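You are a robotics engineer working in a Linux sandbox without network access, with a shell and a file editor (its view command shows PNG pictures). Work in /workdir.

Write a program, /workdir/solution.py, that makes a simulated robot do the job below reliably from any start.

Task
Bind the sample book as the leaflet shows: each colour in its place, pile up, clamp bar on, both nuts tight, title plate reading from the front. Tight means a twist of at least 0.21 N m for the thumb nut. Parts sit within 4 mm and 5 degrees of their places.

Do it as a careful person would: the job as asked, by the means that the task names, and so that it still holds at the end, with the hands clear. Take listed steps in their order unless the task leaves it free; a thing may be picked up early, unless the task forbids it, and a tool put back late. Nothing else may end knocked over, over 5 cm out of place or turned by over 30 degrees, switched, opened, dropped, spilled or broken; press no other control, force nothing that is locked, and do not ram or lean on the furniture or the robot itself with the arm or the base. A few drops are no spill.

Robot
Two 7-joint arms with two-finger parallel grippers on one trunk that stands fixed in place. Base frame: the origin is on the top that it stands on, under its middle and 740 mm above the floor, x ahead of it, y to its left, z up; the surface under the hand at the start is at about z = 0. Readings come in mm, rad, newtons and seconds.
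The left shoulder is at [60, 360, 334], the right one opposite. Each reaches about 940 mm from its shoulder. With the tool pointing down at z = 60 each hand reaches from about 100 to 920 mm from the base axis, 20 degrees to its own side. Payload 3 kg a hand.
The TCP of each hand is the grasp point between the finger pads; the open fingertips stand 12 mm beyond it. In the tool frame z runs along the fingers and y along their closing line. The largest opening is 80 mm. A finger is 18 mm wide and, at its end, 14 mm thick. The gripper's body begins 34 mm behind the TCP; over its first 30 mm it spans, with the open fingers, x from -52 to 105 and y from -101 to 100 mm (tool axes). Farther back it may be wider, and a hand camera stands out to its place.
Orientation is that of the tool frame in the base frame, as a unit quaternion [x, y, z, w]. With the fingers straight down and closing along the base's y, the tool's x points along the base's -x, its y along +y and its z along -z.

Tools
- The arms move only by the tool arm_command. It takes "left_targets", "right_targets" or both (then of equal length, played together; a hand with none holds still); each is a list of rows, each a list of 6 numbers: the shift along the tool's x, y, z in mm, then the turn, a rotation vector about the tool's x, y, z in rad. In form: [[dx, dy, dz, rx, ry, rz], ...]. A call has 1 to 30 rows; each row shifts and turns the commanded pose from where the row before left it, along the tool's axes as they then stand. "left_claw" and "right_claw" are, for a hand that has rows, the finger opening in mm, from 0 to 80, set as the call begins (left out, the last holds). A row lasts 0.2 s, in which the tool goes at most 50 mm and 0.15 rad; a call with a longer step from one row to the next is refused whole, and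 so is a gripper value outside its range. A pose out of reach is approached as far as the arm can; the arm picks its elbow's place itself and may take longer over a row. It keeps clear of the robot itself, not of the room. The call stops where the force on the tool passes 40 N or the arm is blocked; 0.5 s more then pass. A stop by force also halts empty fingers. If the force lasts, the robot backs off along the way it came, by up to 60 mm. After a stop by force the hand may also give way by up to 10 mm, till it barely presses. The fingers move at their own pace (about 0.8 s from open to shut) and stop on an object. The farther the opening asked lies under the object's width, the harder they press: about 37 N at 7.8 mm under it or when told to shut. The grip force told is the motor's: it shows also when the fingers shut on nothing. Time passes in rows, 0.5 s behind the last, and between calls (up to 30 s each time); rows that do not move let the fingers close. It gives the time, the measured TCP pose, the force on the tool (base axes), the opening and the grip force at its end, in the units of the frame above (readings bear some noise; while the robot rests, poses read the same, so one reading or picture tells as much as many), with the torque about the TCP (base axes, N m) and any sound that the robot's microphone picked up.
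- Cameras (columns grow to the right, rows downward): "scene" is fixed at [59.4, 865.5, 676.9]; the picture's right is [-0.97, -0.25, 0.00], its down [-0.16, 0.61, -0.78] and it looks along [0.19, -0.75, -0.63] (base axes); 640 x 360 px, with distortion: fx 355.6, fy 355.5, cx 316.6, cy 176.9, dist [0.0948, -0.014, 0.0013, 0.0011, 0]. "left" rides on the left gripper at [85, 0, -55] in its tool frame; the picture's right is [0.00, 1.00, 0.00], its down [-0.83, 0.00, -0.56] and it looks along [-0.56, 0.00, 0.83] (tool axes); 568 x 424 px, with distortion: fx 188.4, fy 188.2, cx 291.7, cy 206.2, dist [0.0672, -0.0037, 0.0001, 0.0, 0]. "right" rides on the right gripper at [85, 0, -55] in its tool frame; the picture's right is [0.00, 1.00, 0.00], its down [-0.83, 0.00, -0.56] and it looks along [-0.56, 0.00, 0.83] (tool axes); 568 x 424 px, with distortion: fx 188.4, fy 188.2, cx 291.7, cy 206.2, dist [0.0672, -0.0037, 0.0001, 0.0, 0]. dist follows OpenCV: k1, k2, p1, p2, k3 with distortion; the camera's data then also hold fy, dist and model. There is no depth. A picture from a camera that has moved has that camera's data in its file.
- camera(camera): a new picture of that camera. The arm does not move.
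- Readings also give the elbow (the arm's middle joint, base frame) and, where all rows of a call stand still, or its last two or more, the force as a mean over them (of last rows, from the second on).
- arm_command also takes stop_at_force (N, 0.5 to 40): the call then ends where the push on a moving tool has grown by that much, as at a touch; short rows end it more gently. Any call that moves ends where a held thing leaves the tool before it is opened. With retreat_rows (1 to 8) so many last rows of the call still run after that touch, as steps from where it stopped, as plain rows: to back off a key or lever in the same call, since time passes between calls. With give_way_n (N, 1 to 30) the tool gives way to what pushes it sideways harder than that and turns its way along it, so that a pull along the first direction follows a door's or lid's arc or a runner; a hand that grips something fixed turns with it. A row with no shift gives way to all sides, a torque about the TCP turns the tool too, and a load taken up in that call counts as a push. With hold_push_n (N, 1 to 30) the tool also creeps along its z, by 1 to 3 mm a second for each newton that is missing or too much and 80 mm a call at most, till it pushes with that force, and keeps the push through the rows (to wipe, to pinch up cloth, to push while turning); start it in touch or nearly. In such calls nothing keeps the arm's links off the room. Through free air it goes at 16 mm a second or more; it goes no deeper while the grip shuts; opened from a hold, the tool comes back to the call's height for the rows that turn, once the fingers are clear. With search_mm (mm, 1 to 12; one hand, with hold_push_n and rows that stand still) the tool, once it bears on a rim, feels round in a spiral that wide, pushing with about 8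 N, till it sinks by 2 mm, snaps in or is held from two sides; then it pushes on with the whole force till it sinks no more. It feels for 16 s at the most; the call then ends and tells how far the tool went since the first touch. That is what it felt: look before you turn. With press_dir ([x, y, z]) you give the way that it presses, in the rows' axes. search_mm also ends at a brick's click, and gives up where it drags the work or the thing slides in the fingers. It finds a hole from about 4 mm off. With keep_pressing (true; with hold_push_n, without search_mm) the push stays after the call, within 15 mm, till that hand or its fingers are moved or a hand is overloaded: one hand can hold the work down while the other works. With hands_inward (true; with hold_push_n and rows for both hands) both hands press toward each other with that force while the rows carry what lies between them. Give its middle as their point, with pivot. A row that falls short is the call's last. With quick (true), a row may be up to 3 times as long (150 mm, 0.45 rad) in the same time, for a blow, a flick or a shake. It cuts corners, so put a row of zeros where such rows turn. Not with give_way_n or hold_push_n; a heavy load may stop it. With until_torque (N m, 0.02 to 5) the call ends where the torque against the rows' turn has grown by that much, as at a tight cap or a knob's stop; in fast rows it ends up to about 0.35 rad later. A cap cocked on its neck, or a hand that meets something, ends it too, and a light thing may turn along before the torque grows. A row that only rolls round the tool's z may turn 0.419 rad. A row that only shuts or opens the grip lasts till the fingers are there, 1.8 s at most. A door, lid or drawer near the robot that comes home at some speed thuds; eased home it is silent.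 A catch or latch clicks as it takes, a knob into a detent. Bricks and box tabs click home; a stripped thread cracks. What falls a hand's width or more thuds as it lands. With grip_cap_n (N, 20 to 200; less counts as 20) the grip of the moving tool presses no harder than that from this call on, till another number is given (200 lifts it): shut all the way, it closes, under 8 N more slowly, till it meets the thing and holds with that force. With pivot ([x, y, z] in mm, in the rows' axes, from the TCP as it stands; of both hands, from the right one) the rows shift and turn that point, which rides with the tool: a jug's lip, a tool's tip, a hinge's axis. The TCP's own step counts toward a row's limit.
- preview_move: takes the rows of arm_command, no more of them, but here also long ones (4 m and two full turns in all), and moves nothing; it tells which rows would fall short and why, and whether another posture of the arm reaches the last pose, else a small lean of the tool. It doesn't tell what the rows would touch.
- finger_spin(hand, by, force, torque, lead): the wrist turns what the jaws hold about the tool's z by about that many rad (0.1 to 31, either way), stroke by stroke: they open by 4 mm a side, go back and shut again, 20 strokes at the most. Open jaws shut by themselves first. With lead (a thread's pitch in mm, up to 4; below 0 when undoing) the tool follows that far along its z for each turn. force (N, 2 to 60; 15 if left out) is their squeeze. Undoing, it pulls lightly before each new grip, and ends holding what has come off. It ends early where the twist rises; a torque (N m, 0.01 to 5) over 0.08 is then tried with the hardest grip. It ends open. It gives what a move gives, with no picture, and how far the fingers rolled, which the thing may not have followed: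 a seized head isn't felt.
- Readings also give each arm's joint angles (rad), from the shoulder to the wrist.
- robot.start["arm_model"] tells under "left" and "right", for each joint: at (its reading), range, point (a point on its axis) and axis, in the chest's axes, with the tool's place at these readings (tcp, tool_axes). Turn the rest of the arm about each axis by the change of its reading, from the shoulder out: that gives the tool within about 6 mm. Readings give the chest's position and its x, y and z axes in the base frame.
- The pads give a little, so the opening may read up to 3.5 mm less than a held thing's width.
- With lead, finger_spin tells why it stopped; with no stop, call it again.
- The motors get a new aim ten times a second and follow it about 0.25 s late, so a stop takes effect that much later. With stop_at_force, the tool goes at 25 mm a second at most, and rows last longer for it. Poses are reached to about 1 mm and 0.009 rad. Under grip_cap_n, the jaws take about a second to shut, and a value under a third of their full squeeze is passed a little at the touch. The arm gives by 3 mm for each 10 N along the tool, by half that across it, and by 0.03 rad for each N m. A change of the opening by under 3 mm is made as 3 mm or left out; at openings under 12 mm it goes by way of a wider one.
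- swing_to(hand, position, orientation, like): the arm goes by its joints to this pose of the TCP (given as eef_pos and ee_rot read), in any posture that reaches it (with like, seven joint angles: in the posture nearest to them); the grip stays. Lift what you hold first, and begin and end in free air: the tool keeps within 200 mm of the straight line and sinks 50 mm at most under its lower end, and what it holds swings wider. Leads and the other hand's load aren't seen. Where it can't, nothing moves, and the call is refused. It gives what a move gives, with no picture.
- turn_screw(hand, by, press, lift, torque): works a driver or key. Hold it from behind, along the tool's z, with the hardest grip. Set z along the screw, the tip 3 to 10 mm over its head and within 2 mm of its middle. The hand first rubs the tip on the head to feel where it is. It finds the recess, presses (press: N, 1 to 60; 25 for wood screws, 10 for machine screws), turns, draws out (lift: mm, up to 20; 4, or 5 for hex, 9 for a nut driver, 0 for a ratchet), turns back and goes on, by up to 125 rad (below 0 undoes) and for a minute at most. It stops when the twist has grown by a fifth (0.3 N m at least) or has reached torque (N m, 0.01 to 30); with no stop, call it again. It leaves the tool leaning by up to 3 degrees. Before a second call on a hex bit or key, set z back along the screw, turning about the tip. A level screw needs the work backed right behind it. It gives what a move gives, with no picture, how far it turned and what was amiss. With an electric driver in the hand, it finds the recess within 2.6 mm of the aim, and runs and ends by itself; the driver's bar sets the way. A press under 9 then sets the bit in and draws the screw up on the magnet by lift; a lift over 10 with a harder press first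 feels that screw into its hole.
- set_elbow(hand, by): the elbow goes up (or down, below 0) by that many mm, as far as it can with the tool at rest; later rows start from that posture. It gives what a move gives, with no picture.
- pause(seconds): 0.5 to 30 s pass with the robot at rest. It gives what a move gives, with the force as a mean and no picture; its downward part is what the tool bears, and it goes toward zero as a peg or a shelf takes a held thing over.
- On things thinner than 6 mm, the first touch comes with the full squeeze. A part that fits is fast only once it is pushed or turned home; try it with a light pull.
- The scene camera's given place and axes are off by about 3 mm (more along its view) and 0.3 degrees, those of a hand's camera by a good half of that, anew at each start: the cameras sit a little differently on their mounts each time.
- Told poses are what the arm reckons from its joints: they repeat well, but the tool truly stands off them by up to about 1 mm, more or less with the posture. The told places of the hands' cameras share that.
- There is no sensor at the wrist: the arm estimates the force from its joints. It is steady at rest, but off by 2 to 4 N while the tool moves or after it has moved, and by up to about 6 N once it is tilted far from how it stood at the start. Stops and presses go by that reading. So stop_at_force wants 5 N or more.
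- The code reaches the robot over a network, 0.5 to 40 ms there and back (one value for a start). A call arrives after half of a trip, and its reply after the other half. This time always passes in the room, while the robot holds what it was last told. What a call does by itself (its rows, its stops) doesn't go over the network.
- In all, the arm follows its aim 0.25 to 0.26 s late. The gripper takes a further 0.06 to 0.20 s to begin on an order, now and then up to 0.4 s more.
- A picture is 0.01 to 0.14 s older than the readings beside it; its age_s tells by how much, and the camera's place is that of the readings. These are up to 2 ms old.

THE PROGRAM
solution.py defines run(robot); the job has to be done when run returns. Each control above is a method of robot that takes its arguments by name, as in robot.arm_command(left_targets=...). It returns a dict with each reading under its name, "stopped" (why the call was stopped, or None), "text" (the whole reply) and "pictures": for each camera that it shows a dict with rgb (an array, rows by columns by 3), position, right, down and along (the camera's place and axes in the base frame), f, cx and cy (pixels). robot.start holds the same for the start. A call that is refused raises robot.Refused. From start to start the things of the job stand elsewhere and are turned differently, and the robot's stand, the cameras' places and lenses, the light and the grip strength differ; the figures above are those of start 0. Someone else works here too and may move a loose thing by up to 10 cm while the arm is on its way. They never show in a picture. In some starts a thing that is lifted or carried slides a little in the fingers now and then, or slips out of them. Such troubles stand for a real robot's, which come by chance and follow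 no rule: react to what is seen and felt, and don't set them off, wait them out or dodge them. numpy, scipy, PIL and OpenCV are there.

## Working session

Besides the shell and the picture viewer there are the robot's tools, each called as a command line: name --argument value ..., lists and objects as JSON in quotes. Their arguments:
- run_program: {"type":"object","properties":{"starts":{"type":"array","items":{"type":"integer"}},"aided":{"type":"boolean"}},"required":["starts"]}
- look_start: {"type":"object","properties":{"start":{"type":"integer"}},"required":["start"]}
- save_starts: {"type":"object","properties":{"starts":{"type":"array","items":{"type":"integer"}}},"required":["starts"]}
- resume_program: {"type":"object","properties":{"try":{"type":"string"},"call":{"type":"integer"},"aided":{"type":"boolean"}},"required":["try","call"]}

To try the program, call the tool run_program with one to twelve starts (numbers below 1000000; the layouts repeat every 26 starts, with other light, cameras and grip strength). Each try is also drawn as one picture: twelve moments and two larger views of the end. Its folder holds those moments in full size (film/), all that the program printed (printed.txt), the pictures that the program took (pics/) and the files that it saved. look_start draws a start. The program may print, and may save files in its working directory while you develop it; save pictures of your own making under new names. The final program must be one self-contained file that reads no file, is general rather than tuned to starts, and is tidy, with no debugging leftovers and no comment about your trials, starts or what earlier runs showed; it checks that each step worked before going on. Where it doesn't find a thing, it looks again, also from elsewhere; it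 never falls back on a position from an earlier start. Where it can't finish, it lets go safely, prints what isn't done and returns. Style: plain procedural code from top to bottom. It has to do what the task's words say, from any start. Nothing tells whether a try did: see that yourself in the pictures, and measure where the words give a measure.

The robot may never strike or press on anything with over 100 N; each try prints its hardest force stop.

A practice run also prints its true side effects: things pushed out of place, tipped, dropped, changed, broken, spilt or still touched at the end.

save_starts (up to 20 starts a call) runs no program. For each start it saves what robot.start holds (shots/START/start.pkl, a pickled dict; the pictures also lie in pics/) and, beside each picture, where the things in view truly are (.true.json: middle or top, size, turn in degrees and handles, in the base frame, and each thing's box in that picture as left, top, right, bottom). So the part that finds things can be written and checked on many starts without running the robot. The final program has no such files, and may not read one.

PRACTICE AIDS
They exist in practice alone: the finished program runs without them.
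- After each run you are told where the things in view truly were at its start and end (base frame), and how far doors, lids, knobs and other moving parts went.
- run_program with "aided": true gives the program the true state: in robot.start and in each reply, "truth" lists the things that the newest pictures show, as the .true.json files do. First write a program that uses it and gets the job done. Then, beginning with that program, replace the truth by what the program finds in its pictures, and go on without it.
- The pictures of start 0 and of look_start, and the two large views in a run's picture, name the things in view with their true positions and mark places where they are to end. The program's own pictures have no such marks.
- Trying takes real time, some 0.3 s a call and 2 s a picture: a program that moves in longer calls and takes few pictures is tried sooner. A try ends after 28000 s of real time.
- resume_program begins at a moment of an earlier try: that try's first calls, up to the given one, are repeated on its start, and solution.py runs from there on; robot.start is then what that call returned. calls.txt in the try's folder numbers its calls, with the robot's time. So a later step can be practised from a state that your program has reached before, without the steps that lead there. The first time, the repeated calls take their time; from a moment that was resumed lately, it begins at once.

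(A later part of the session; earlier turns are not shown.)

View /workdir/dev/l0.png

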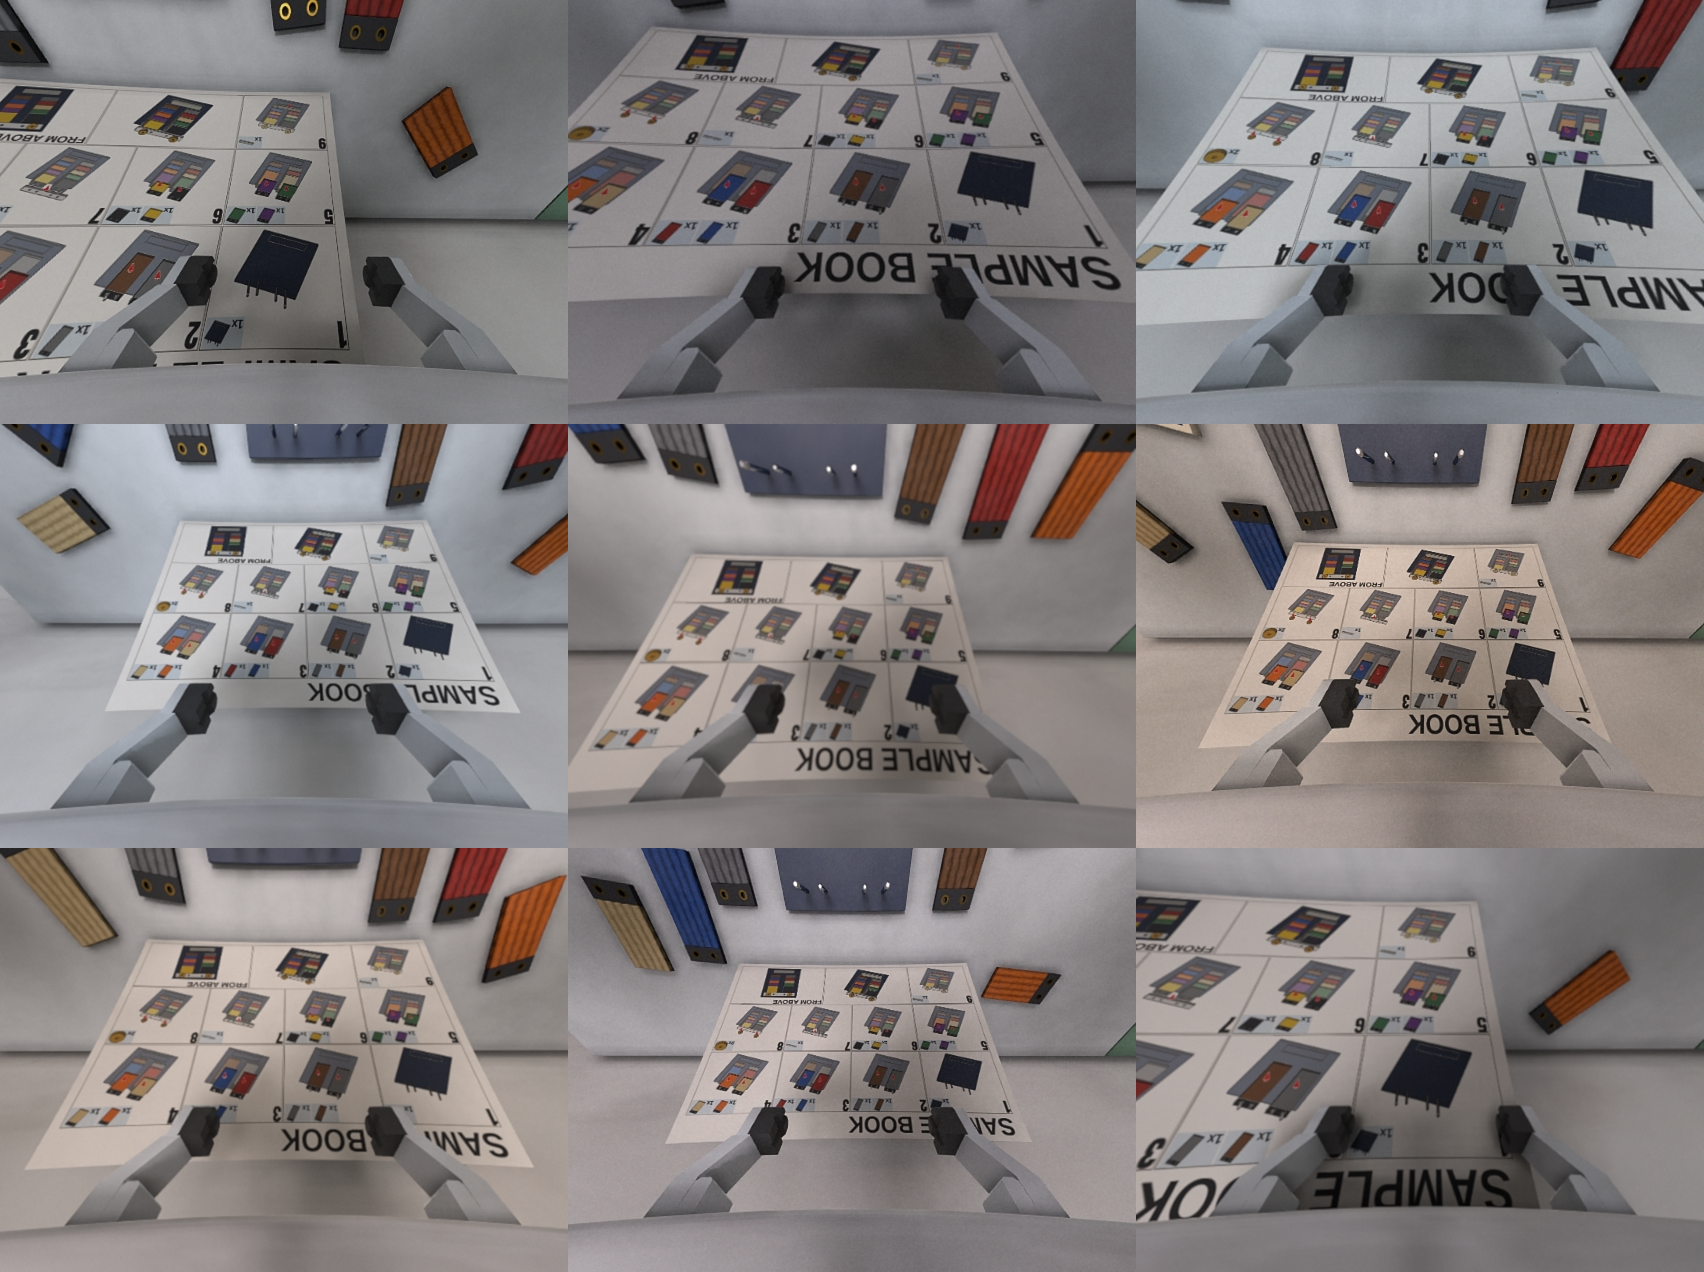

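```bash
cd /workdir; cat > dev/base0.py <<'E'
import numpy as np, pickle, json, time
from scipy.spatial.transform import Rotation as Rot
S={}
def note(r):
    S['r']=r
    return r
def pose(h):
    r=S['r']
    return np.array(r[h+'_eef_pos'],float), Rot.from_quat(r[h+'_ee_rot']).as_matrix()
def down(yaw=0.,pitch=0.):
    R0=np.diag([-1.,1,-1])
    return Rot.from_euler('z',yaw,degrees=True).as_matrix()@R0@Rot.from_euler('y',pitch,degrees=True).as_matrix()
def rows_to(p0,R0,p1,R1,step=45,turn=0.14):
    rv=Rot.from_matrix(R0.T@R1).as_rotvec()
    n=int(max(1,np.ceil(np.linalg.norm(p1-p0)/step),np.ceil(np.linalg.norm(rv)/turn)))
    rows=[];R=R0
    for i in range(n):
        rows.append(list(R.T@(p1-p0)/n)+list(rv/n))
        R=R@Rot.from_rotvec(rv/n).as_matrix()
    return [[float(x) for x in r] for r in rows]
def go(robot,h,p,R,step=45,**kw):
    p0,R0=pose(h)
    rows=rows_to(p0,R0,np.array(p,float),R,step)
    for i in range(0,len(rows),30):
        t=time.time()
        r=note(robot.arm_command(**{h+'_targets':rows[i:i+30]},**kw))
    p1,R1=pose(h)
    print('go',h,np.round(p,1),'err',np.round(p1-p,1),np.round(Rot.from_matrix(R1@R.T).as_rotvec(),4),'stop',r['stopped'],'q',r[h+'_joint angles'],'F',r[h+'_wrist_force'],'clk',r['clock'],'pics',list(r.get('pictures',{})))
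    return r
def shot(robot,h,name):
    r=robot.camera(camera=h)
    pickle.dump({'pic':r['pictures'][h],'r':{k:v for k,v in S['r'].items() if k!='pictures'},'truth':r.get('truth')},open(name+'.pkl','wb'))
    return r
def campose(cpos,yaw,pitch):
    R=down(yaw,pitch)
    return np.array(cpos,float)-R@np.array([85,0,-55.]),R
E
cat dev/base0.py > solution.py; cat >> solution.py <<'E'
def run(robot):
    note(robot.start)
    print([a for a in dir(robot) if not a.startswith('_')])
    print(robot.start['truth'])
    r=go(robot,'right',[450,-400,350],down())
    print(r['text']); print(r.keys())
    go(robot,'left',[500,246,350],down())
    go(robot,'left',[450,85,350],down())
    # leaflet
    go(robot,'left',*campose([440,85,290],0,-20))
    r=shot(robot,'left','leaf0'); print(r['text']); print(r.keys())
    for i,(y,) in enumerate([(185,),(85,),(-15,)]):
        go(robot,'left',*campose([505,y,290],0,-0))
        shot(robot,'left','leaf%d'%(i+1))
    go(robot,'left',*campose([420,85,290],0,0))
    for i,(y,) in enumerate([(-15,),(85,),(185,)]):
        go(robot,'left',*campose([440,y,190],0,10))
        shot(robot,'left','leafb%d'%(i+1))
    go(robot,'left',*campose([340,85,240],0,34))
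    shot(robot,'left','board0')
    go(robot,'left',*campose([345,85,155],0,0))
    shot(robot,'left','board1')
    go(robot,'left',*campose([200,85,110],0,0))
    shot(robot,'left','board2')
    go(robot,'left',*campose([300,247,200],0,0))
    go(robot,'left',*campose([400,247,90],0,0))
    shot(robot,'left','sw0')
    go(robot,'left',*campose([280,373,90],0,0))
    shot(robot,'left','nut0')
    go(robot,'left',*campose([340,560,110],0,0))
    shot(robot,'left','bar0')
    go(robot,'right',*campose([340,-356,100],0,0))
    shot(robot,'right','title0')
    shot(robot,'scene','scene')
E
```

```text
(no output)
```

run_program --starts '[1]' --aided true

```text
start 1: the program ran to its end; ended at 27 s after 34 calls; force stops 0; side effects: none; picture: runs/004_start1/film.png
truly, at the start (base frame, mm): grey swatch middle [436.0, -66.0, 5.0], turned -88.0 degrees; brown swatch middle [395.0, 247.0, 5.0], turned -85.0 degrees; red swatch middle [423.0, 333.0, 5.0], turned -94.0 degrees; blue swatch middle [391.0, -211.0, 5.0], turned -86.0 degrees; beige swatch middle [557.0, -241.0, 5.0], turned 16.0 degrees; orange swatch middle [591.0, 460.0, 5.0], turned -47.0 degrees; green swatch middle [274.0, -78.0, 5.0], turned -112.0 degrees; purple swatch middle [179.0, 238.0, 5.0], turned -6.0 degrees; black swatch middle [137.0, 121.0, 5.0], turned 17.0 degrees; yellow swatch middle [150.0, -157.0, 5.0], turned 118.0 degrees; clamp bar middle [385.0, 560.0, 5.0], turned -89.0 degrees; title plate middle [398.0, -356.0, 7.0], turned -50.0 degrees; thumb nut middle [311.0, 373.0, 8.0], turned 156.0 degrees; thumb nut middle [307.0, -309.0, 8.0], turned 15.0 degrees; leaflet middle [629.0, 85.0, 133.0], turned -90.0 degrees; sample board middle [340.0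, 85.0, 39.0], turned -90.0 degrees
truly, at the end (base frame, mm): grey swatch middle [436.0, -66.0, 5.0], turned -88.0 degrees; brown swatch middle [318.0, 223.0, 5.0], turned -83.0 degrees; red swatch middle [423.0, 333.0, 5.0], turned -94.0 degrees; blue swatch middle [391.0, -211.0, 5.0], turned -86.0 degrees; beige swatch middle [557.0, -241.0, 5.0], turned 16.0 degrees; orange swatch middle [591.0, 460.0, 5.0], turned -47.0 degrees; green swatch middle [274.0, -78.0, 5.0], turned -112.0 degrees; purple swatch middle [179.0, 238.0, 5.0], turned -6.0 degrees; black swatch middle [137.0, 121.0, 5.0], turned 17.0 degrees; yellow swatch middle [150.0, -157.0, 5.0], turned 118.0 degrees; clamp bar middle [385.0, 560.0, 5.0], turned -89.0 degrees; title plate middle [398.0, -356.0, 7.0], turned -50.0 degrees; thumb nut middle [311.0, 373.0, 8.0], turned 156.0 degrees; thumb nut middle [307.0, -309.0, 8.0], turned 15.0 degrees; pink tin middle [310.0, 898.0, 9.0], turned -90.0 degrees
590. 185. 235.] err [ 0.4 -0.4  0. ] [-0.004 -0.004 -0.002] stop None q [0.082, 0.15, 0.241, 2.15, -0.042, 0.841, 0.346] F [0.3, 0.1, 0.6] clk 7.3 pics []
go left [590.  85. 235.] err [ 0.   0.  -0.7] [ 0.004 -0.006  0.   ] stop None q [0.202, 0.262, 0.291, 2.002, -0.101, 0.888, 0.548] F [-0.1, 1.4, 1.2] clk 8.5 pics []
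go left [590. -15. 235.] err [0.4 0.2 0.8] [ 0.     0.004 -0.008] stop None q [0.332, 0.417, 0.318, 1.773, -0.15, 0.977, 0.703] F [1.2, 1.3, 1.2] clk 9.7 pics []
go left [505.  85. 235.] err [-1.9  0.3 -0.1] [-0.008  0.     0.002] stop None q [0.23, 0.049, 0.325, 2.283, -0.014, 0.808, 0.565] F [0.6, -0.1, 1.2] clk 10.8 pics []
go left [514.2 -15.  121.1] err [ 0.6 -0.9 -1.6] [0.0043 0.0017 0.0036] stop None q [0.346, 0.51, 0.339, 1.953, -0.077, 0.846, 0.716] F [-0.5, 0.7, 0.6] clk 12.1 pics []
go left [514.2  85.  121.1] err [0.7 1.5 1.4] [ 0.0018 -0.0003 -0.0022] stop None q [0.206, 0.361, 0.316, 2.175, -0.037, 0.775, 0.539] F [0.7, 0.1, 0.8] clk 13.3 pics []
go left [514.2 185.  121.1] err [-1.2 -2.2 -1. ] [ 0.     -0.0003  0.    ] stop None q [0.086, 0.262, 0.267, 2.327, -0.014, 0.726, 0.361] F [1.4, -0.2, 1.5] clk 15.2 pics []
go left [379.7  85.  146.9] err [0.7 0.1 0. ] [ 0.0038 -0.0049 -0.0012] stop None q [0.171, 0.23, 0.419, 2.302, 0.248, 1.138, 0.44] F [0.7, -0.2, -1.4] clk 16.6 pics []
go left [430.  85. 100.] err [-0.4  0.4  0. ] [0.    0.006 0.004] stop None q [0.305, 0.216, 0.307, 2.525, -0.15, 0.419, 0.749] F [0.8, -0.7, 1.7] clk 18.1 pics []
go left [285.  85.  55.] err [-0.8  0.1 -0.2] [-0.002 -0.006  0.   ] stop None q [0.564, 0.18, 0.239, 2.834, -0.332, 0.136, 1.127] F [0.5, 0.6, 1.6] clk 19.5 pics []
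go left [385. 247. 145.] err [ 1.1 -0.1 -1.3] [-0.006  0.004 -0.006] stop None q [0.171, -0.209, 0.185, 2.896, 0.101, 0.456, 0.257] F [-0.3, 0.2, 1.1] clk 21.0 pics []
go left [485. 247.  35.] err [ 0.2  0.5 -0.8] [0.006 0.006 0.006] stop None q [0.14, 0.37, 0.089, 2.555, -0.159, 0.229, 0.384] F [0.6, 0.3, 1.9] clk 22.3 pics []
go left [365. 373.  35.] err [-0.2  0.4 -0.6] [-0.008 -0.008  0.   ] stop None q [-0.115, 0.206, -0.003, 2.964, -0.239, -0.035, 0.12] F [0.9, 0.8, -0.4] clk 23.8 pics []
go left [425. 560.  55.] err [0.3 0.8 0.4] [-0.002  0.    -0.004] stop None q [-0.698, 0.267, 0.159, 2.648, -0.176, 0.236, -0.377] F [-0.6, -0.5, 0.8] clk 25.4 pics []
go right [ 425. -356.   45.] err [ 0.6 -0.3  0.6] [0.    0.002 0.   ] stop None q [0.033, 0.222, -0.017, 2.8, 0.026, 0.124, -0.009] F [-0.2, 0.9, 1.1] clk 27.4 pics []
```

```bash
cd /workdir; ls runs/004_start1 runs/004_start1/pics runs/004_start1/film; head -c 6000 runs/004_start1/printed.txt; cat runs/004_start1/calls.txt | head -8
```

```text
runs/004_start1:
bar0.pkl
board0.pkl
board1.pkl
board2.pkl
calls.txt
film
film.png
leaf0.pkl
leaf1.pkl
leaf2.pkl
leaf3.pkl
leafb1.pkl
leafb2.pkl
leafb3.pkl
nut0.pkl
pics
printed.txt
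scene.pkl
solution.py
sw0.pkl
title0.pkl

runs/004_start1/film:
00_0s.png
01_6s.png
02_6s.png
03_12s.png
04_12s.png
05_18s.png
06_18s.png
07_24s.png
08_24s.png
09_27s.png
10_27s.png
11_27s.png

runs/004_start1/pics:
000_left.json
000_left.png
000_right.json
000_right.png
000_scene.json
000_scene.png
006_left.json
006_left.png
008_left.json
008_left.png
010_left.json
010_left.png
012_left.json
012_left.png
016_left.json
016_left.png
018_left.json
018_left.png
020_left.json
020_left.png
022_left.json
022_left.png
025_left.json
025_left.png
027_left.json
027_left.png
030_left.json
030_left.png
033_left.json
033_left.png
035_left.json
035_left.png
037_right.json
037_right.png
038_scene.json
038_scene.png
['Refused', 'start']
[{'name': 'grey swatch', 'centre': [436.0, -66.0, 5.0], 'size': [56.0, 160.0, 9.0], 'yaw': -88.0, 'tilt': 0, 'foot_top_z': [0.0, 9.0]}, {'name': 'brown swatch', 'centre': [395.0, 247.0, 5.0], 'size': [56.0, 160.0, 9.0], 'yaw': -85.0, 'tilt': 0, 'foot_top_z': [0.0, 9.0]}, {'name': 'red swatch', 'centre': [423.0, 333.0, 5.0], 'size': [56.0, 138.0, 9.0], 'yaw': -94.0, 'tilt': 0, 'foot_top_z': [0.0, 9.0]}, {'name': 'blue swatch', 'centre': [391.0, -211.0, 5.0], 'size': [56.0, 138.0, 9.0], 'yaw': -86.0, 'tilt': 0, 'foot_top_z': [0.0, 9.0]}, {'name': 'beige swatch', 'centre': [557.0, -241.0, 5.0], 'size': [56.0, 116.0, 9.0], 'yaw': 16.0, 'tilt': 0, 'foot_top_z': [0.0, 9.0]}, {'name': 'orange swatch', 'centre': [591.0, 460.0, 5.0], 'size': [56.0, 116.0, 9.0], 'yaw': -47.0, 'tilt': 0, 'foot_top_z': [0.0, 9.0]}, {'name': 'green swatch', 'centre': [274.0, -78.0, 5.0], 'size': [56.0, 94.0, 9.0], 'yaw': -112.0, 'tilt': 0, 'foot_top_z': [0.0, 9.0]}, {'name': 'purple swatch', 'centre': [179.0, 238.0, 5.0], 'size': [56.0, 94.0, 9.0], 'yaw': -6.0, 'tilt': 0, 'foot_top_z':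 [0.0, 9.0]}, {'name': 'black swatch', 'centre': [137.0, 121.0, 5.0], 'size': [56.0, 72.0, 9.0], 'yaw': 17.0, 'tilt': 0, 'foot_top_z': [0.0, 9.0]}, {'name': 'yellow swatch', 'centre': [150.0, -157.0, 5.0], 'size': [56.0, 72.0, 9.0], 'yaw': 118.0, 'tilt': 0, 'foot_top_z': [0.0, 9.0]}, {'name': 'clamp bar', 'centre': [385.0, 560.0, 5.0], 'size': [170.0, 24.0, 10.0], 'yaw': -89.0, 'tilt': 0, 'foot_top_z': [0.0, 10.0]}, {'name': 'title plate', 'centre': [398.0, -356.0, 7.0], 'size': [120.0, 24.0, 13.0], 'yaw': -50.0, 'tilt': 0, 'foot_top_z': [0.0, 13.0]}, {'name': 'thumb nut', 'centre': [311.0, 373.0, 8.0], 'size': [28.0, 28.0, 15.0], 'yaw': 156.0, 'tilt': 0, 'foot_top_z': [0.0, 15.0]}, {'name': 'thumb nut', 'centre': [307.0, -309.0, 8.0], 'size': [28.0, 28.0, 15.0], 'yaw': 15.0, 'tilt': 0, 'foot_top_z': [0.0, 15.0]}, {'name': 'leaflet', 'centre': [629.0, 85.0, 133.0], 'size': [420.0, 193.0, 265.0], 'yaw': -90.0, 'tilt': 0, 'foot_top_z': [0.0, 265.0]}, {'name': 'sample board', 'centre': [340.0, 85.0, 39.0], 'size': [190.0, 220.0, 79.0], 'yaw': -90.0, 'tilt': 0, 'foot_top_z': [0.0, 79.0]}]
go right [ 450 -400  350] err [ 0.   0.3 -0.5] [ 0.002 -0.002  0.   ] stop None q [-0.019, -0.496, -0.075, 2.52, -0.037, 1.114, -0.07] F [0.7, 1.4, -0.2] clk 1.6 pics []
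clock: 1.6
left_eef_pos: [597.6, 246.0, 237.6]
left_ee_rot: [0.0, 1.0, 0.0, 0.0]
left_wrist_force: [0.1, -0.3, 0.0]
left_ft_torque: [0.02, 0.04, -0.05]
left_finger_gap: 80.0
left_grip_force: 0.1
left_joint angles: [0.138, 0.12, 0.073, 2.176, -0.012, 0.845, 0.216]
left_elbow: [178.1, 338.1, 638.0]
right_eef_pos: [450.0, -399.7, 349.5]
right_ee_rot: [0.0, 1.0, 0.001, 0.001]
right_wrist_force: [0.7, 1.4, -0.2]
right_ft_torque: [-0.18, 0.18, 0.04]
right_finger_gap: 80.0
right_grip_force: 0.1
right_joint angles: [-0.019, -0.496, -0.075, 2.52, -0.037, 1.114, -0.07]
right_elbow: [-18.1, -364.9, 650.9]
right joints allow a turn about the tool's z of: [3.142, -4.538]
chest position: [0.0, -0.1, 334.0]
chest axes: [[1.0, -0.0001, 0.0], [0.0001, 1.0, 0.0], [0.0, 0.0, 1.0]]
dict_keys(['stopped', 'text', 'clock', 'left_eef_pos', 'left_ee_rot', 'left_wrist_force', 'left_ft_torque', 'left_finger_gap', 'left_grip_force', 'left_joint angles', 'left_elbow', 'right_eef_pos', 'right_ee_rot', 'right_wrist_force', 'right_ft_torque', 'right_finger_gap', 'right_grip_force', 'right_joint angles', 'right_elbow', "right joints allow a turn about the tool's z of", 'chest position', 'chest axes', 'truth', 'pictures'])
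go left [500 246 350] err [ 0.1  0.2 -0.4] [ 0.    -0.004  0.   ] stop None q [0.157, -0.297, 0.091, 2.346, 0.028, 1.089, 0.23] F [0.8, -0.9, 0.4] clk 2.9 pics []
go left [450  85 350] err [-0.2  0.3  0.5] [0. 0. 0.] stop None q [0.29, -0.236, 0.305, 2.272, 0.08, 1.096, 0.552] F [0.7, 0.1, 1.2] clk 5.0 pics []
go left [538.7  85.  267.4] err [0.  0.5 0.1] [0.0032 0.0096 0.0046] stop None q [0.199, -0.016, 0.339, 2.356, -0.342, 0.532, 0.817] F [0.2, 1.4, 1.1] clk 6.2 pics []
taken
dict_keys(['stopped', 'text', 'taken', 'truth', 'pictures'])
go left [590. 185. 235.] err [ 0.4 -0.4  0. ] [-0.004 -0.004 -0.002] stop None q [0.082, 0.15, 0.241, 2.15, -0.042, 0.841, 0.346] F [0.3, 0.1, 0.6] clk 7.3 pics []
go left [590.  85. 235.] err [ 0.   0.  -0.7] [ 0.004 -0.006  0.   ] stop None q [0.202, 0.262, 0.291, 2.002, -0.101, 0.888, 0.548] F [-0.1, 1.4, 1.2] clk 8.5 pics []
go left [590. -15. 235.] err [0.4 0.2 0.8] [ 0.     0.004 -0.008] stop None q [0.332, 0.417, 0.318, 1.773, -0.15, 0.977, 0.703] F [1.2, 1.3, 1.2] clk 9.7 pics []
go left [505.  85. 235.] err [-1.9  0.3 -0.1] [-0.008  0.     0.002] stop None q [0.23, 0.049, 0.325, 2.283, -0.014, 0.808, 0.565] F [0.6, -0.1, 1.2] clk 10.8 pics []
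go left [514.2 -15.  121.1] err [ 0.6 -0.9 -1.6] [0.0043 0.0017 0.0036] stop None q [0.346, 0.51, 0.339, 1.953, -0.077, 0.846, 0.716] F [-0.5, 0.7, 0.6] clk 12.1 pics []
go left [514.2  85.  121.1] err [0.7 1.5 1.4] [ 0.0018 -0.0003 -0.0022] stop None q [0.206, 0.361, 0.316, 2.175, -0.037, 0.775, 0.539] F [0.7, 0.1, 0.8] clk 13.3 pics []
go left [514.2 185.  121.1] err [-1.2 -2.2 -1. ] [ 0.     -0.0003  0.    ] stop None q [0.086, 0.262, 0.267, 2.327, -0.014, 0.726, 0.361] F [1.4, -0.2, 1.5] clk 15.2 pics []
go left [379.7  85.  146.9] err [0.7 0.1 0. ] [ 0.0038 -0.0049 -0.0012] stop None q [0.171, 0.23, 0.419, 2.302, 0.248, 1.138, 0.44] F [0.7, -0.2, -1.4] clk 16.6 pics []
go left [430.  85. 100.] err [-0.4  0.4  0. ] [0.    0.006 0.004] stop None q [0.305, 0.216, 0.307, 2.525, -0.15, 0.419, 0.749] F [0.8, -0.7, 1.7] clk 18.1 pics []
go left [285.  85.  55.] err [-0.8  0.1 -0.2] [-0.002 -0.006  0.   ] stop None q [0.564, 0.18, 0.239, 2.834, -0.332, 0.136, 1.127] F [0.5, 0.6, 1.6] clk 19.5 pics []
go left [385. 247. 145.] err [ 1.1 -0.1 -1.3] [-0.006  0.004 -0.006] stop None q [0.171, -0.209, 0.185, 2.896, 0.101, 0.456, 0.257] F [-0.3, 0.2, 1.1] clk 21.0 pics []
go left [485. 247.  35.] err [ 0.2  0.51 1.6 s arm_command
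2 2.9 s arm_command
3 5.0 s arm_command
4 6.2 s arm_command
5 6.2 s camera
6 7.3 s arm_command
7 7.4 s camera
8 8.5 s arm_command
```

View /workdir/runs/004_start1/film.png

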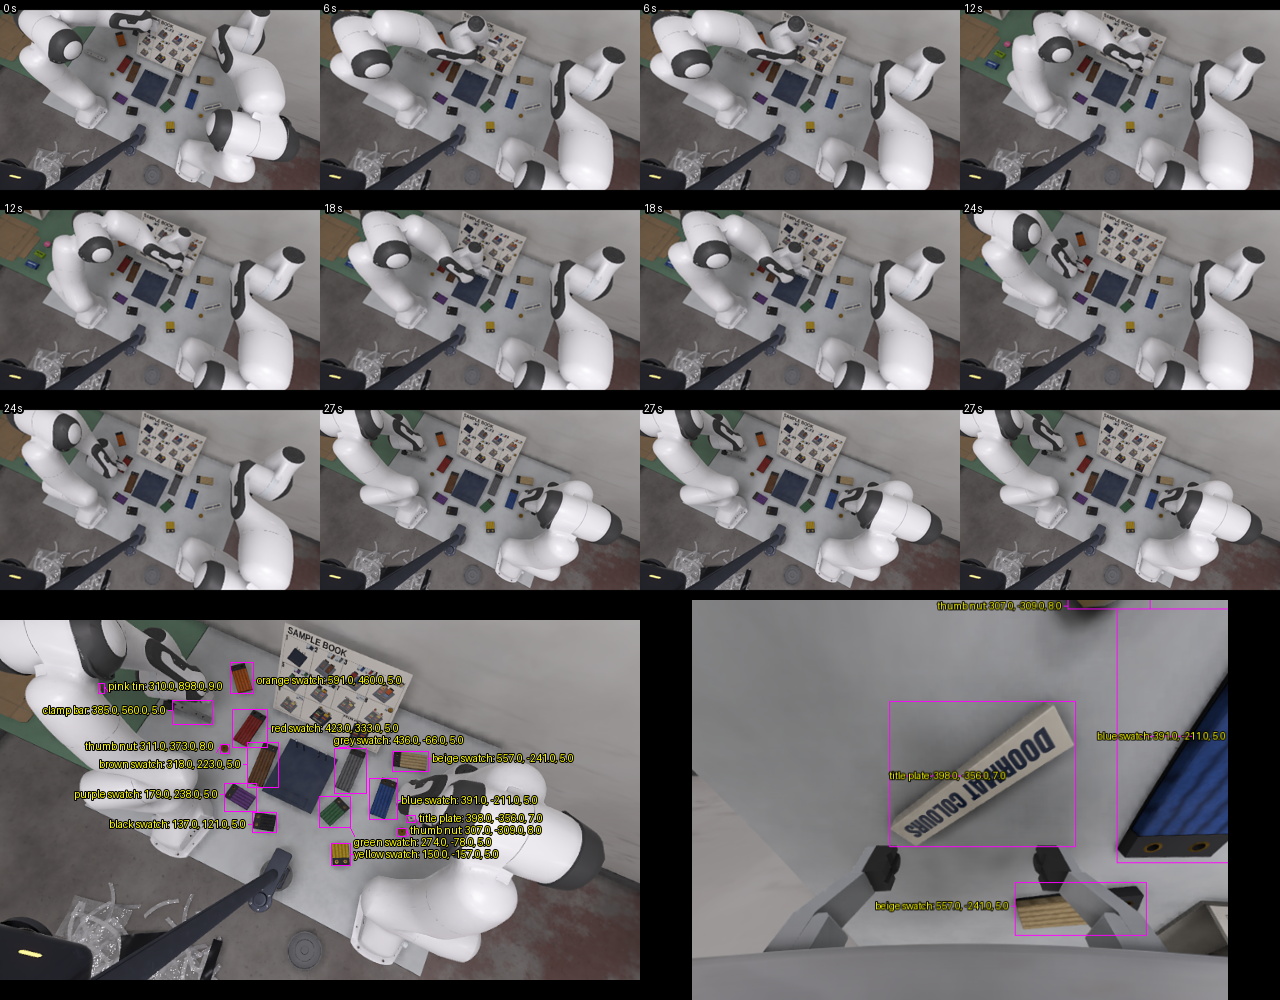

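```bash
cd /workdir; cat > dev/vis.py <<'E'
import numpy as np, cv2, pickle, json
def load(f):
    return pickle.load(open(f,'rb'))
def loadpng(f):
    p=json.load(open(f.replace('.png','.json')))
    p={k:(np.array(v) if isinstance(v,list) else v) for k,v in p.items()}
    p['rgb']=cv2.imread(f)[:,:,::-1].copy(); return p
def proj(p,X):
    X=np.asarray(X,float)
    d=X-p['position']
    z=d@p['along'];x=d@p['right']/z;y=d@p['down']/z
    k1,k2,p1,p2,k3=p['dist'];r2=x*x+y*y
    k=1+k1*r2+k2*r2*r2+k3*r2**3
    xd=x*k+2*p1*x*y+p2*(r2+2*x*x);yd=y*k+p1*(r2+2*y*y)+2*p2*x*y
    u=np.stack([p['f']*xd+p['cx'],p['fy']*yd+p['cy']],-1)
    u[(z<=0)|(r2>6)]=-1000
    return u
def rect(p,o,ex,ey,w,h,s):
    gx,gy=np.meshgrid(np.arange(int(w*s))/s,np.arange(int(h*s))/s)
    X=np.array(o,float)+gx[...,None]*np.array(ex)+gy[...,None]*np.array(ey)
    u=proj(p,X).astype(np.float32)
    return cv2.remap(p['rgb'],u[...,0],u[...,1],cv2.INTER_CUBIC)
def save(f,im): cv2.imwrite(f,np.ascontiguousarray(im[:,:,::-1]))
def tile(ims,n):
    h=max(i.shape[0] for i in ims);w=max(i.shape[1] for i in ims)
    ims=[np.pad(i,((0,h-i.shape[0]),(0,w-i.shape[1]),(0,0))) for i in ims]
    while len(ims)%n: ims.append(ims[0]*0)
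    return np.vstack([np.hstack(ims[i:i+n]) for i in range(0,len(ims),n)])
E
cd dev; python3 - <<'E'
from vis import *
D='../runs/004_start1/'
ims=[load(D+n+'.pkl')['pic']['rgb'] for n in ['board0','board1','board2','sw0','nut0','bar0']]
save('a.png',tile([cv2.resize(i,None,fx=1.1,fy=1.1) for i in ims],3))
ims=[load(D+n+'.pkl')['pic']['rgb'][::-1,::-1] for n in ['leaf0','leaf1','leaf3','leafb3','leafb2','leafb1']]
save('b.png',tile([cv2.resize(i,None,fx=1.1,fy=1.1) for i in ims],3))
E
```

```text
(no output)
```

View /workdir/dev/a.png

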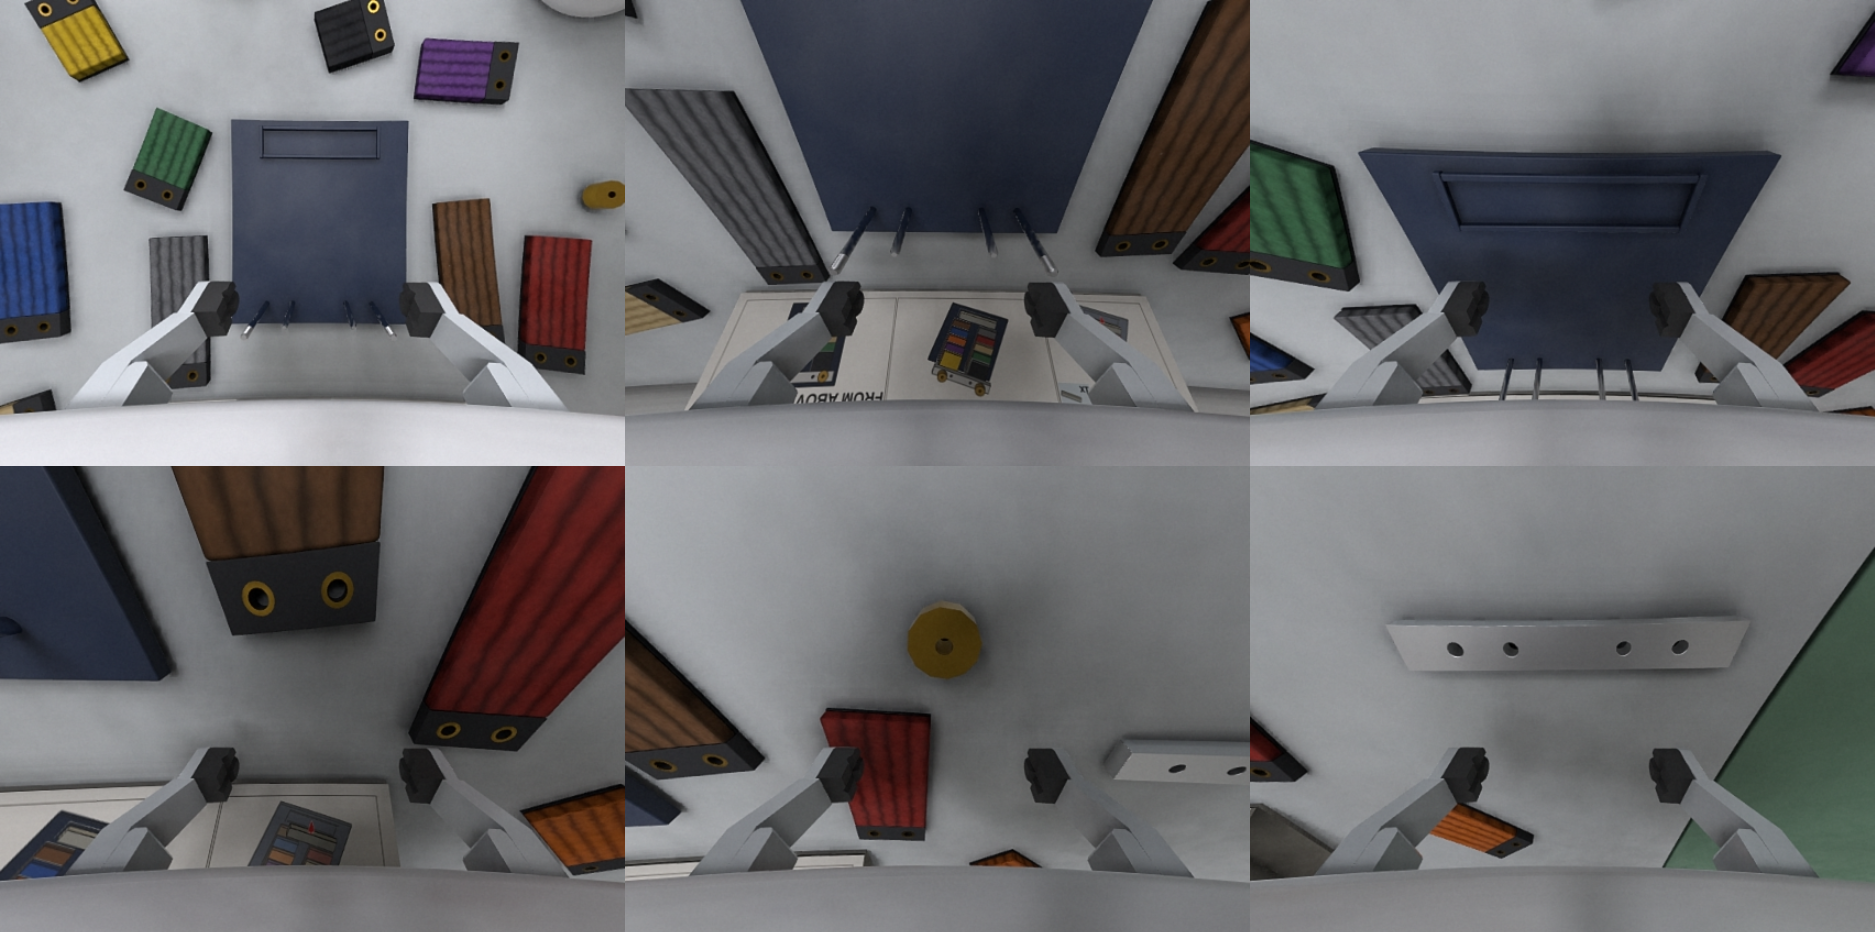

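View /workdir/dev/b.png

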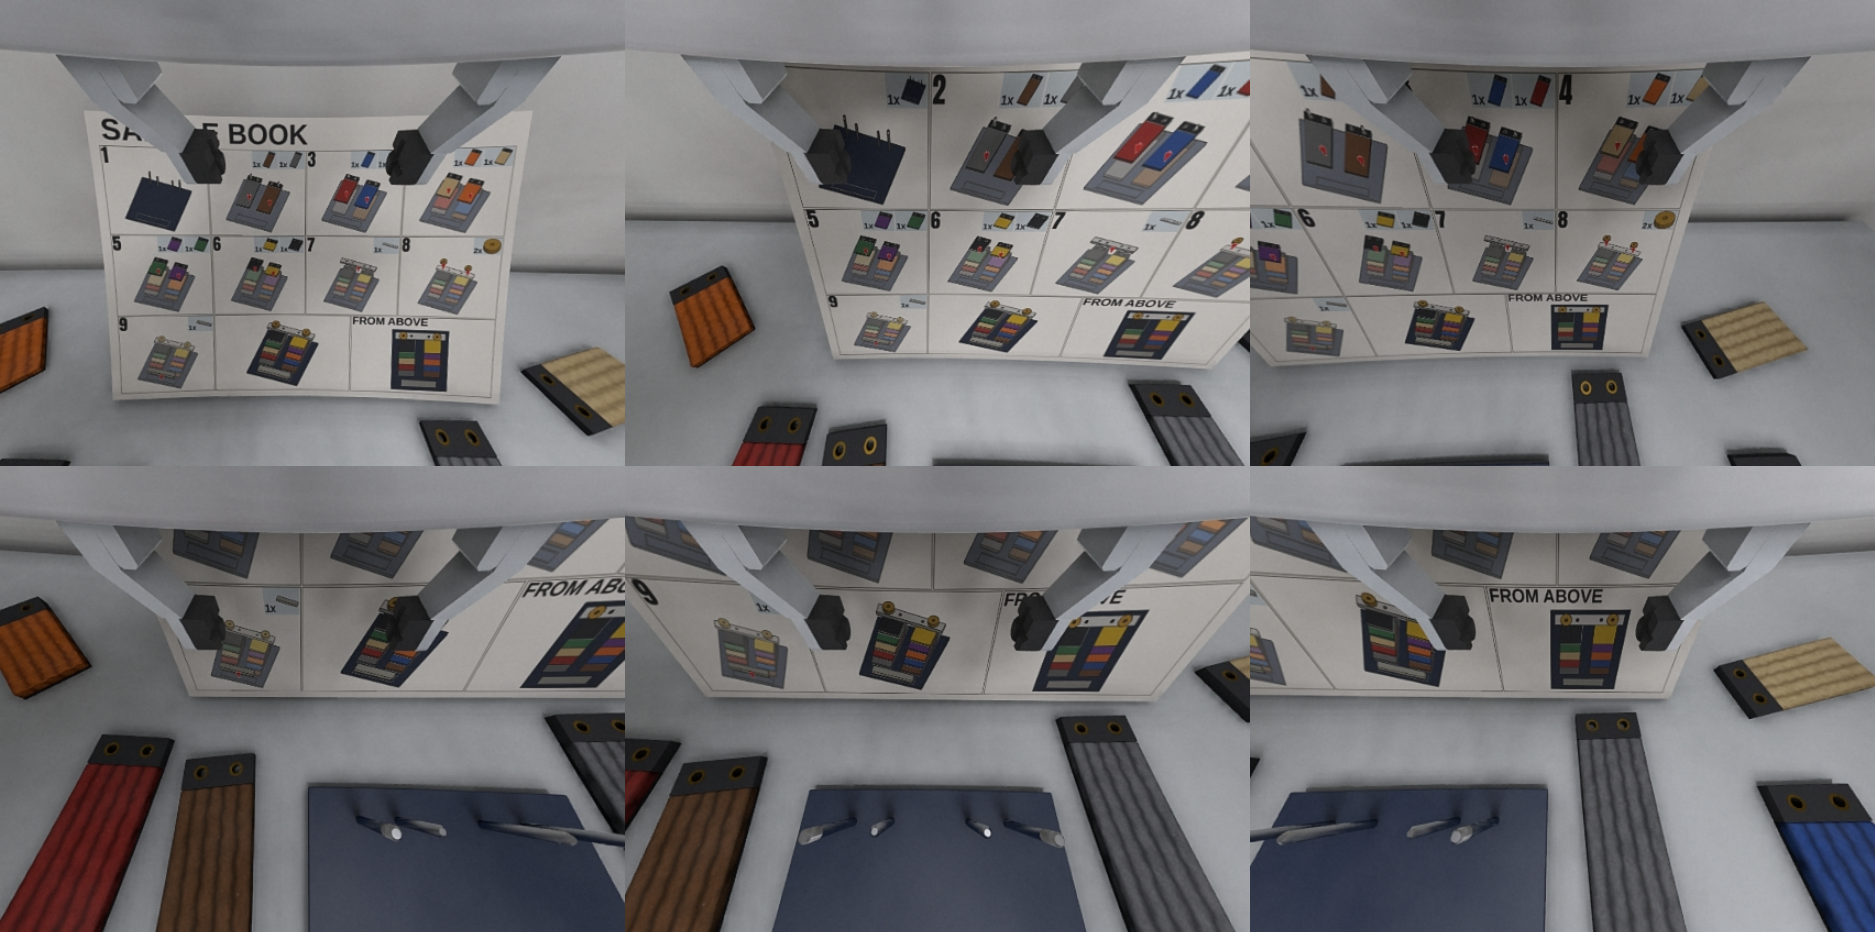

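```bash
cd /workdir/dev; cat >> vis.py <<'E'
def grid(im,s,step=10,x0=0,y0=0,sx=1,sy=1,lab=2):
    im=im.copy();h,w=im.shape[:2];ov=im.copy()
    for k,i in enumerate(np.arange(0,w/s,step)):
        cv2.line(ov,(int(i*s),0),(int(i*s),h),(0,255,0),1)
        if k%lab==0: cv2.putText(im,str(int(x0+sx*i)),(int(i*s)+1,10),0,0.35,(255,255,0)); cv2.putText(ov,str(int(x0+sx*i)),(int(i*s)+1,10),0,0.35,(255,255,0))
    for k,i in enumerate(np.arange(0,h/s,step)):
        cv2.line(ov,(0,int(i*s)),(w,int(i*s)),(0,255,0),1)
        if k%lab==0: cv2.putText(im,str(int(y0+sy*i)),(1,int(i*s)+10),0,0.35,(255,255,0)); cv2.putText(ov,str(int(y0+sy*i)),(1,int(i*s)+10),0,0.35,(255,255,0))
    return cv2.addWeighted(im,0.8,ov,0.2,0)
def gam(im,g=0.6): return (255*(im/255.)**g).astype(np.uint8)
def top(p,xc,yc,w,h,z,s,step=10):
    im=rect(p,[xc+h/2,yc+w/2,z],[0,-1,0],[-1,0,0],w,h,s)
    return grid(gam(im),s,step,-w/2,h/2,1,-1)
E
python3 - <<'E'
from vis import *
D='../runs/004_start1/'
P={n:load(D+n+'.pkl')['pic'] for n in ['board0','board1','board2','sw0','nut0','bar0','title0','leafb2']}
a=top(P['board0'],340,85,220,260,8,3)
b=top(P['board2'],260,85,220,80,8,3)
c=top(P['bar0'],385,560,200,60,10,3.3)
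d=top(P['title0'],398,-356,140,120,13,3)
e=top(P['sw0'],455,242,80,80,6,6)
f=top(P['nut0'],311,373,40,40,15,8,5)
save('a.png',tile([a,tile([b,c,d],1)[:780],tile([e,f],1)[:780]],3))
E
```

```text
(no output)
```

View /workdir/dev/a.png

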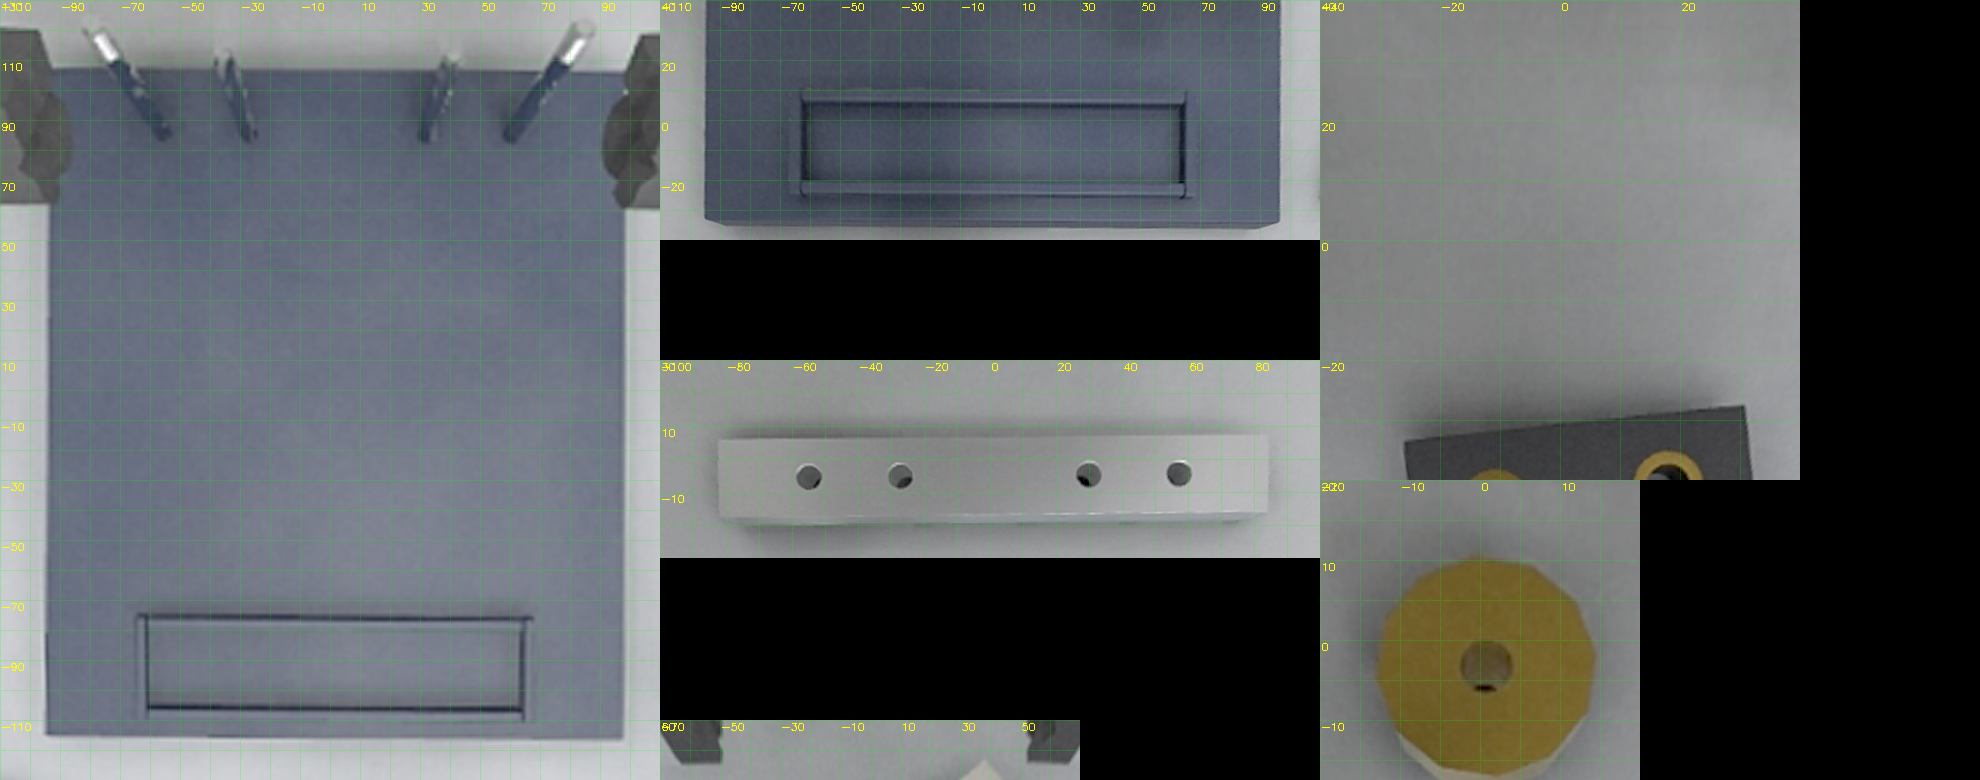

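```bash
cd /workdir; cat dev/base0.py > solution.py; cat >> solution.py <<'E'
def cmd(robot,h,rows,**kw):
    r=note(robot.arm_command(**{h+'_targets':rows},**kw))
    print('cmd',rows[0],len(rows),kw,'->',r[h+'_eef_pos'],r[h+'_ee_rot'],r[h+'_wrist_force'],r[h+'_finger_gap'],r[h+'_grip_force'],r['stopped'],r['clock'])
    return r
def run(robot):
    note(robot.start)
    r=go(robot,'right',[450,-400,350],down())
    go(robot,'left',[450,146,250],down())
    for i,(c,yaw,pitch) in enumerate([([340,85,260],0,20),([400,85,220],0,0),([380,60,220],90,10),([380,110,220],-90,10),([440,85,260],-170,10),([440,85,260],-90,0)]):
        go(robot,'left',*campose(c,yaw,pitch))
        shot(robot,'left','cal%d'%i)
    go(robot,'left',*campose([300,60,300],-170,0))
    shot(robot,'left','pole0')
    go(robot,'left',*campose([330,200,300],-150,0))
    shot(robot,'left','pole1')
    go(robot,'left',*campose([330,100,250],-90,0))
    go(robot,'left',*campose([385,128,200],0,0))
    go(robot,'left',*campose([385,128,130],0,0))
    shot(robot,'left','post0')
    go(robot,'left',*campose([385,42,130],0,0))
    shot(robot,'left','post1')
    go(robot,'left',*campose([420,42,130],0,15))
    shot(robot,'left','post2')
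    go(robot,'left',[400,128,120],down())
    Z=[0]*6
    for rows in [[Z],[Z]*3,[[0.3,0,0,0,0,0]],[[0.3,0,0,0,0,0]],[[0.3,0,0,0,0,0]],[[0.3,0,0,0,0,0]],[[-0.3,0,0,0,0,0]],[[-0.3,0,0,0,0,0]],[[-0.3,0,0,0,0,0]],[[-1,0,0,0,0,0]],[[0,0.3,0,0,0,0]],[[0,0.3,0,0,0,0]],[[0,0.3,0,0,0,0]],[[0,-1,0,0,0,0]],[[0,0,0,0,0,0.004]],[[0,0,0,0,0,0.004]],[[0,0,0,0,0,0.004]],[[0,0,0,0,0,-0.012]],[Z],[[0,0,2,0,0,0]]*5,[[0,0,2,0,0,0]]*5,[[0,0,-2,0,0,0]]*10]:
        cmd(robot,'left',rows)
    r=robot.preview_move(left_targets=[[300,0,100,0,0,0]]); print(r)
    r=robot.preview_move(left_targets=[[300,200,100,0,0,0]]); print(r['text'])
    r=robot.preview_move(left_targets=[[0,0,0,0,0,3.]]); print(r['text'])
    r=robot.preview_move(left_targets=[[0,0,0,0,0,-3.]]); print(r['text'])
    r=robot.preview_move(left_targets=[[370,-128,0,0,0,0]]); print(r['text'])
    go(robot,'left',[400,333,120],down())
    go(robot,'left',[423,333,60],down(-4),left_claw=68)
    shot(robot,'left','pre')
    go(robot,'left',[423,333,20],down(-4))
    r=cmd(robot,'left',[[0,0,1,0,0,0]]*14,stop_at_force=6); print(r['text'])
    cmd(robot,'left',[[0,0,-2.5,0,0,0]])
    shot(robot,'left','at')
    r=cmd(robot,'left',[Z],left_claw=0); print(r['text'])
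    shot(robot,'left','grip')
    cmd(robot,'left',[[0,0,-10,0,0,0]]*4)
    shot(robot,'left','held')
    go(robot,'left',[340,333,100],down(0))
    go(robot,'left',[340,128,100],down(0))
    shot(robot,'left','held2')
    go(robot,'left',[373,128,100],down(0))
    shot(robot,'left','held3')
    shot(robot,'scene','scene')
E
```

```text
(no output)
```

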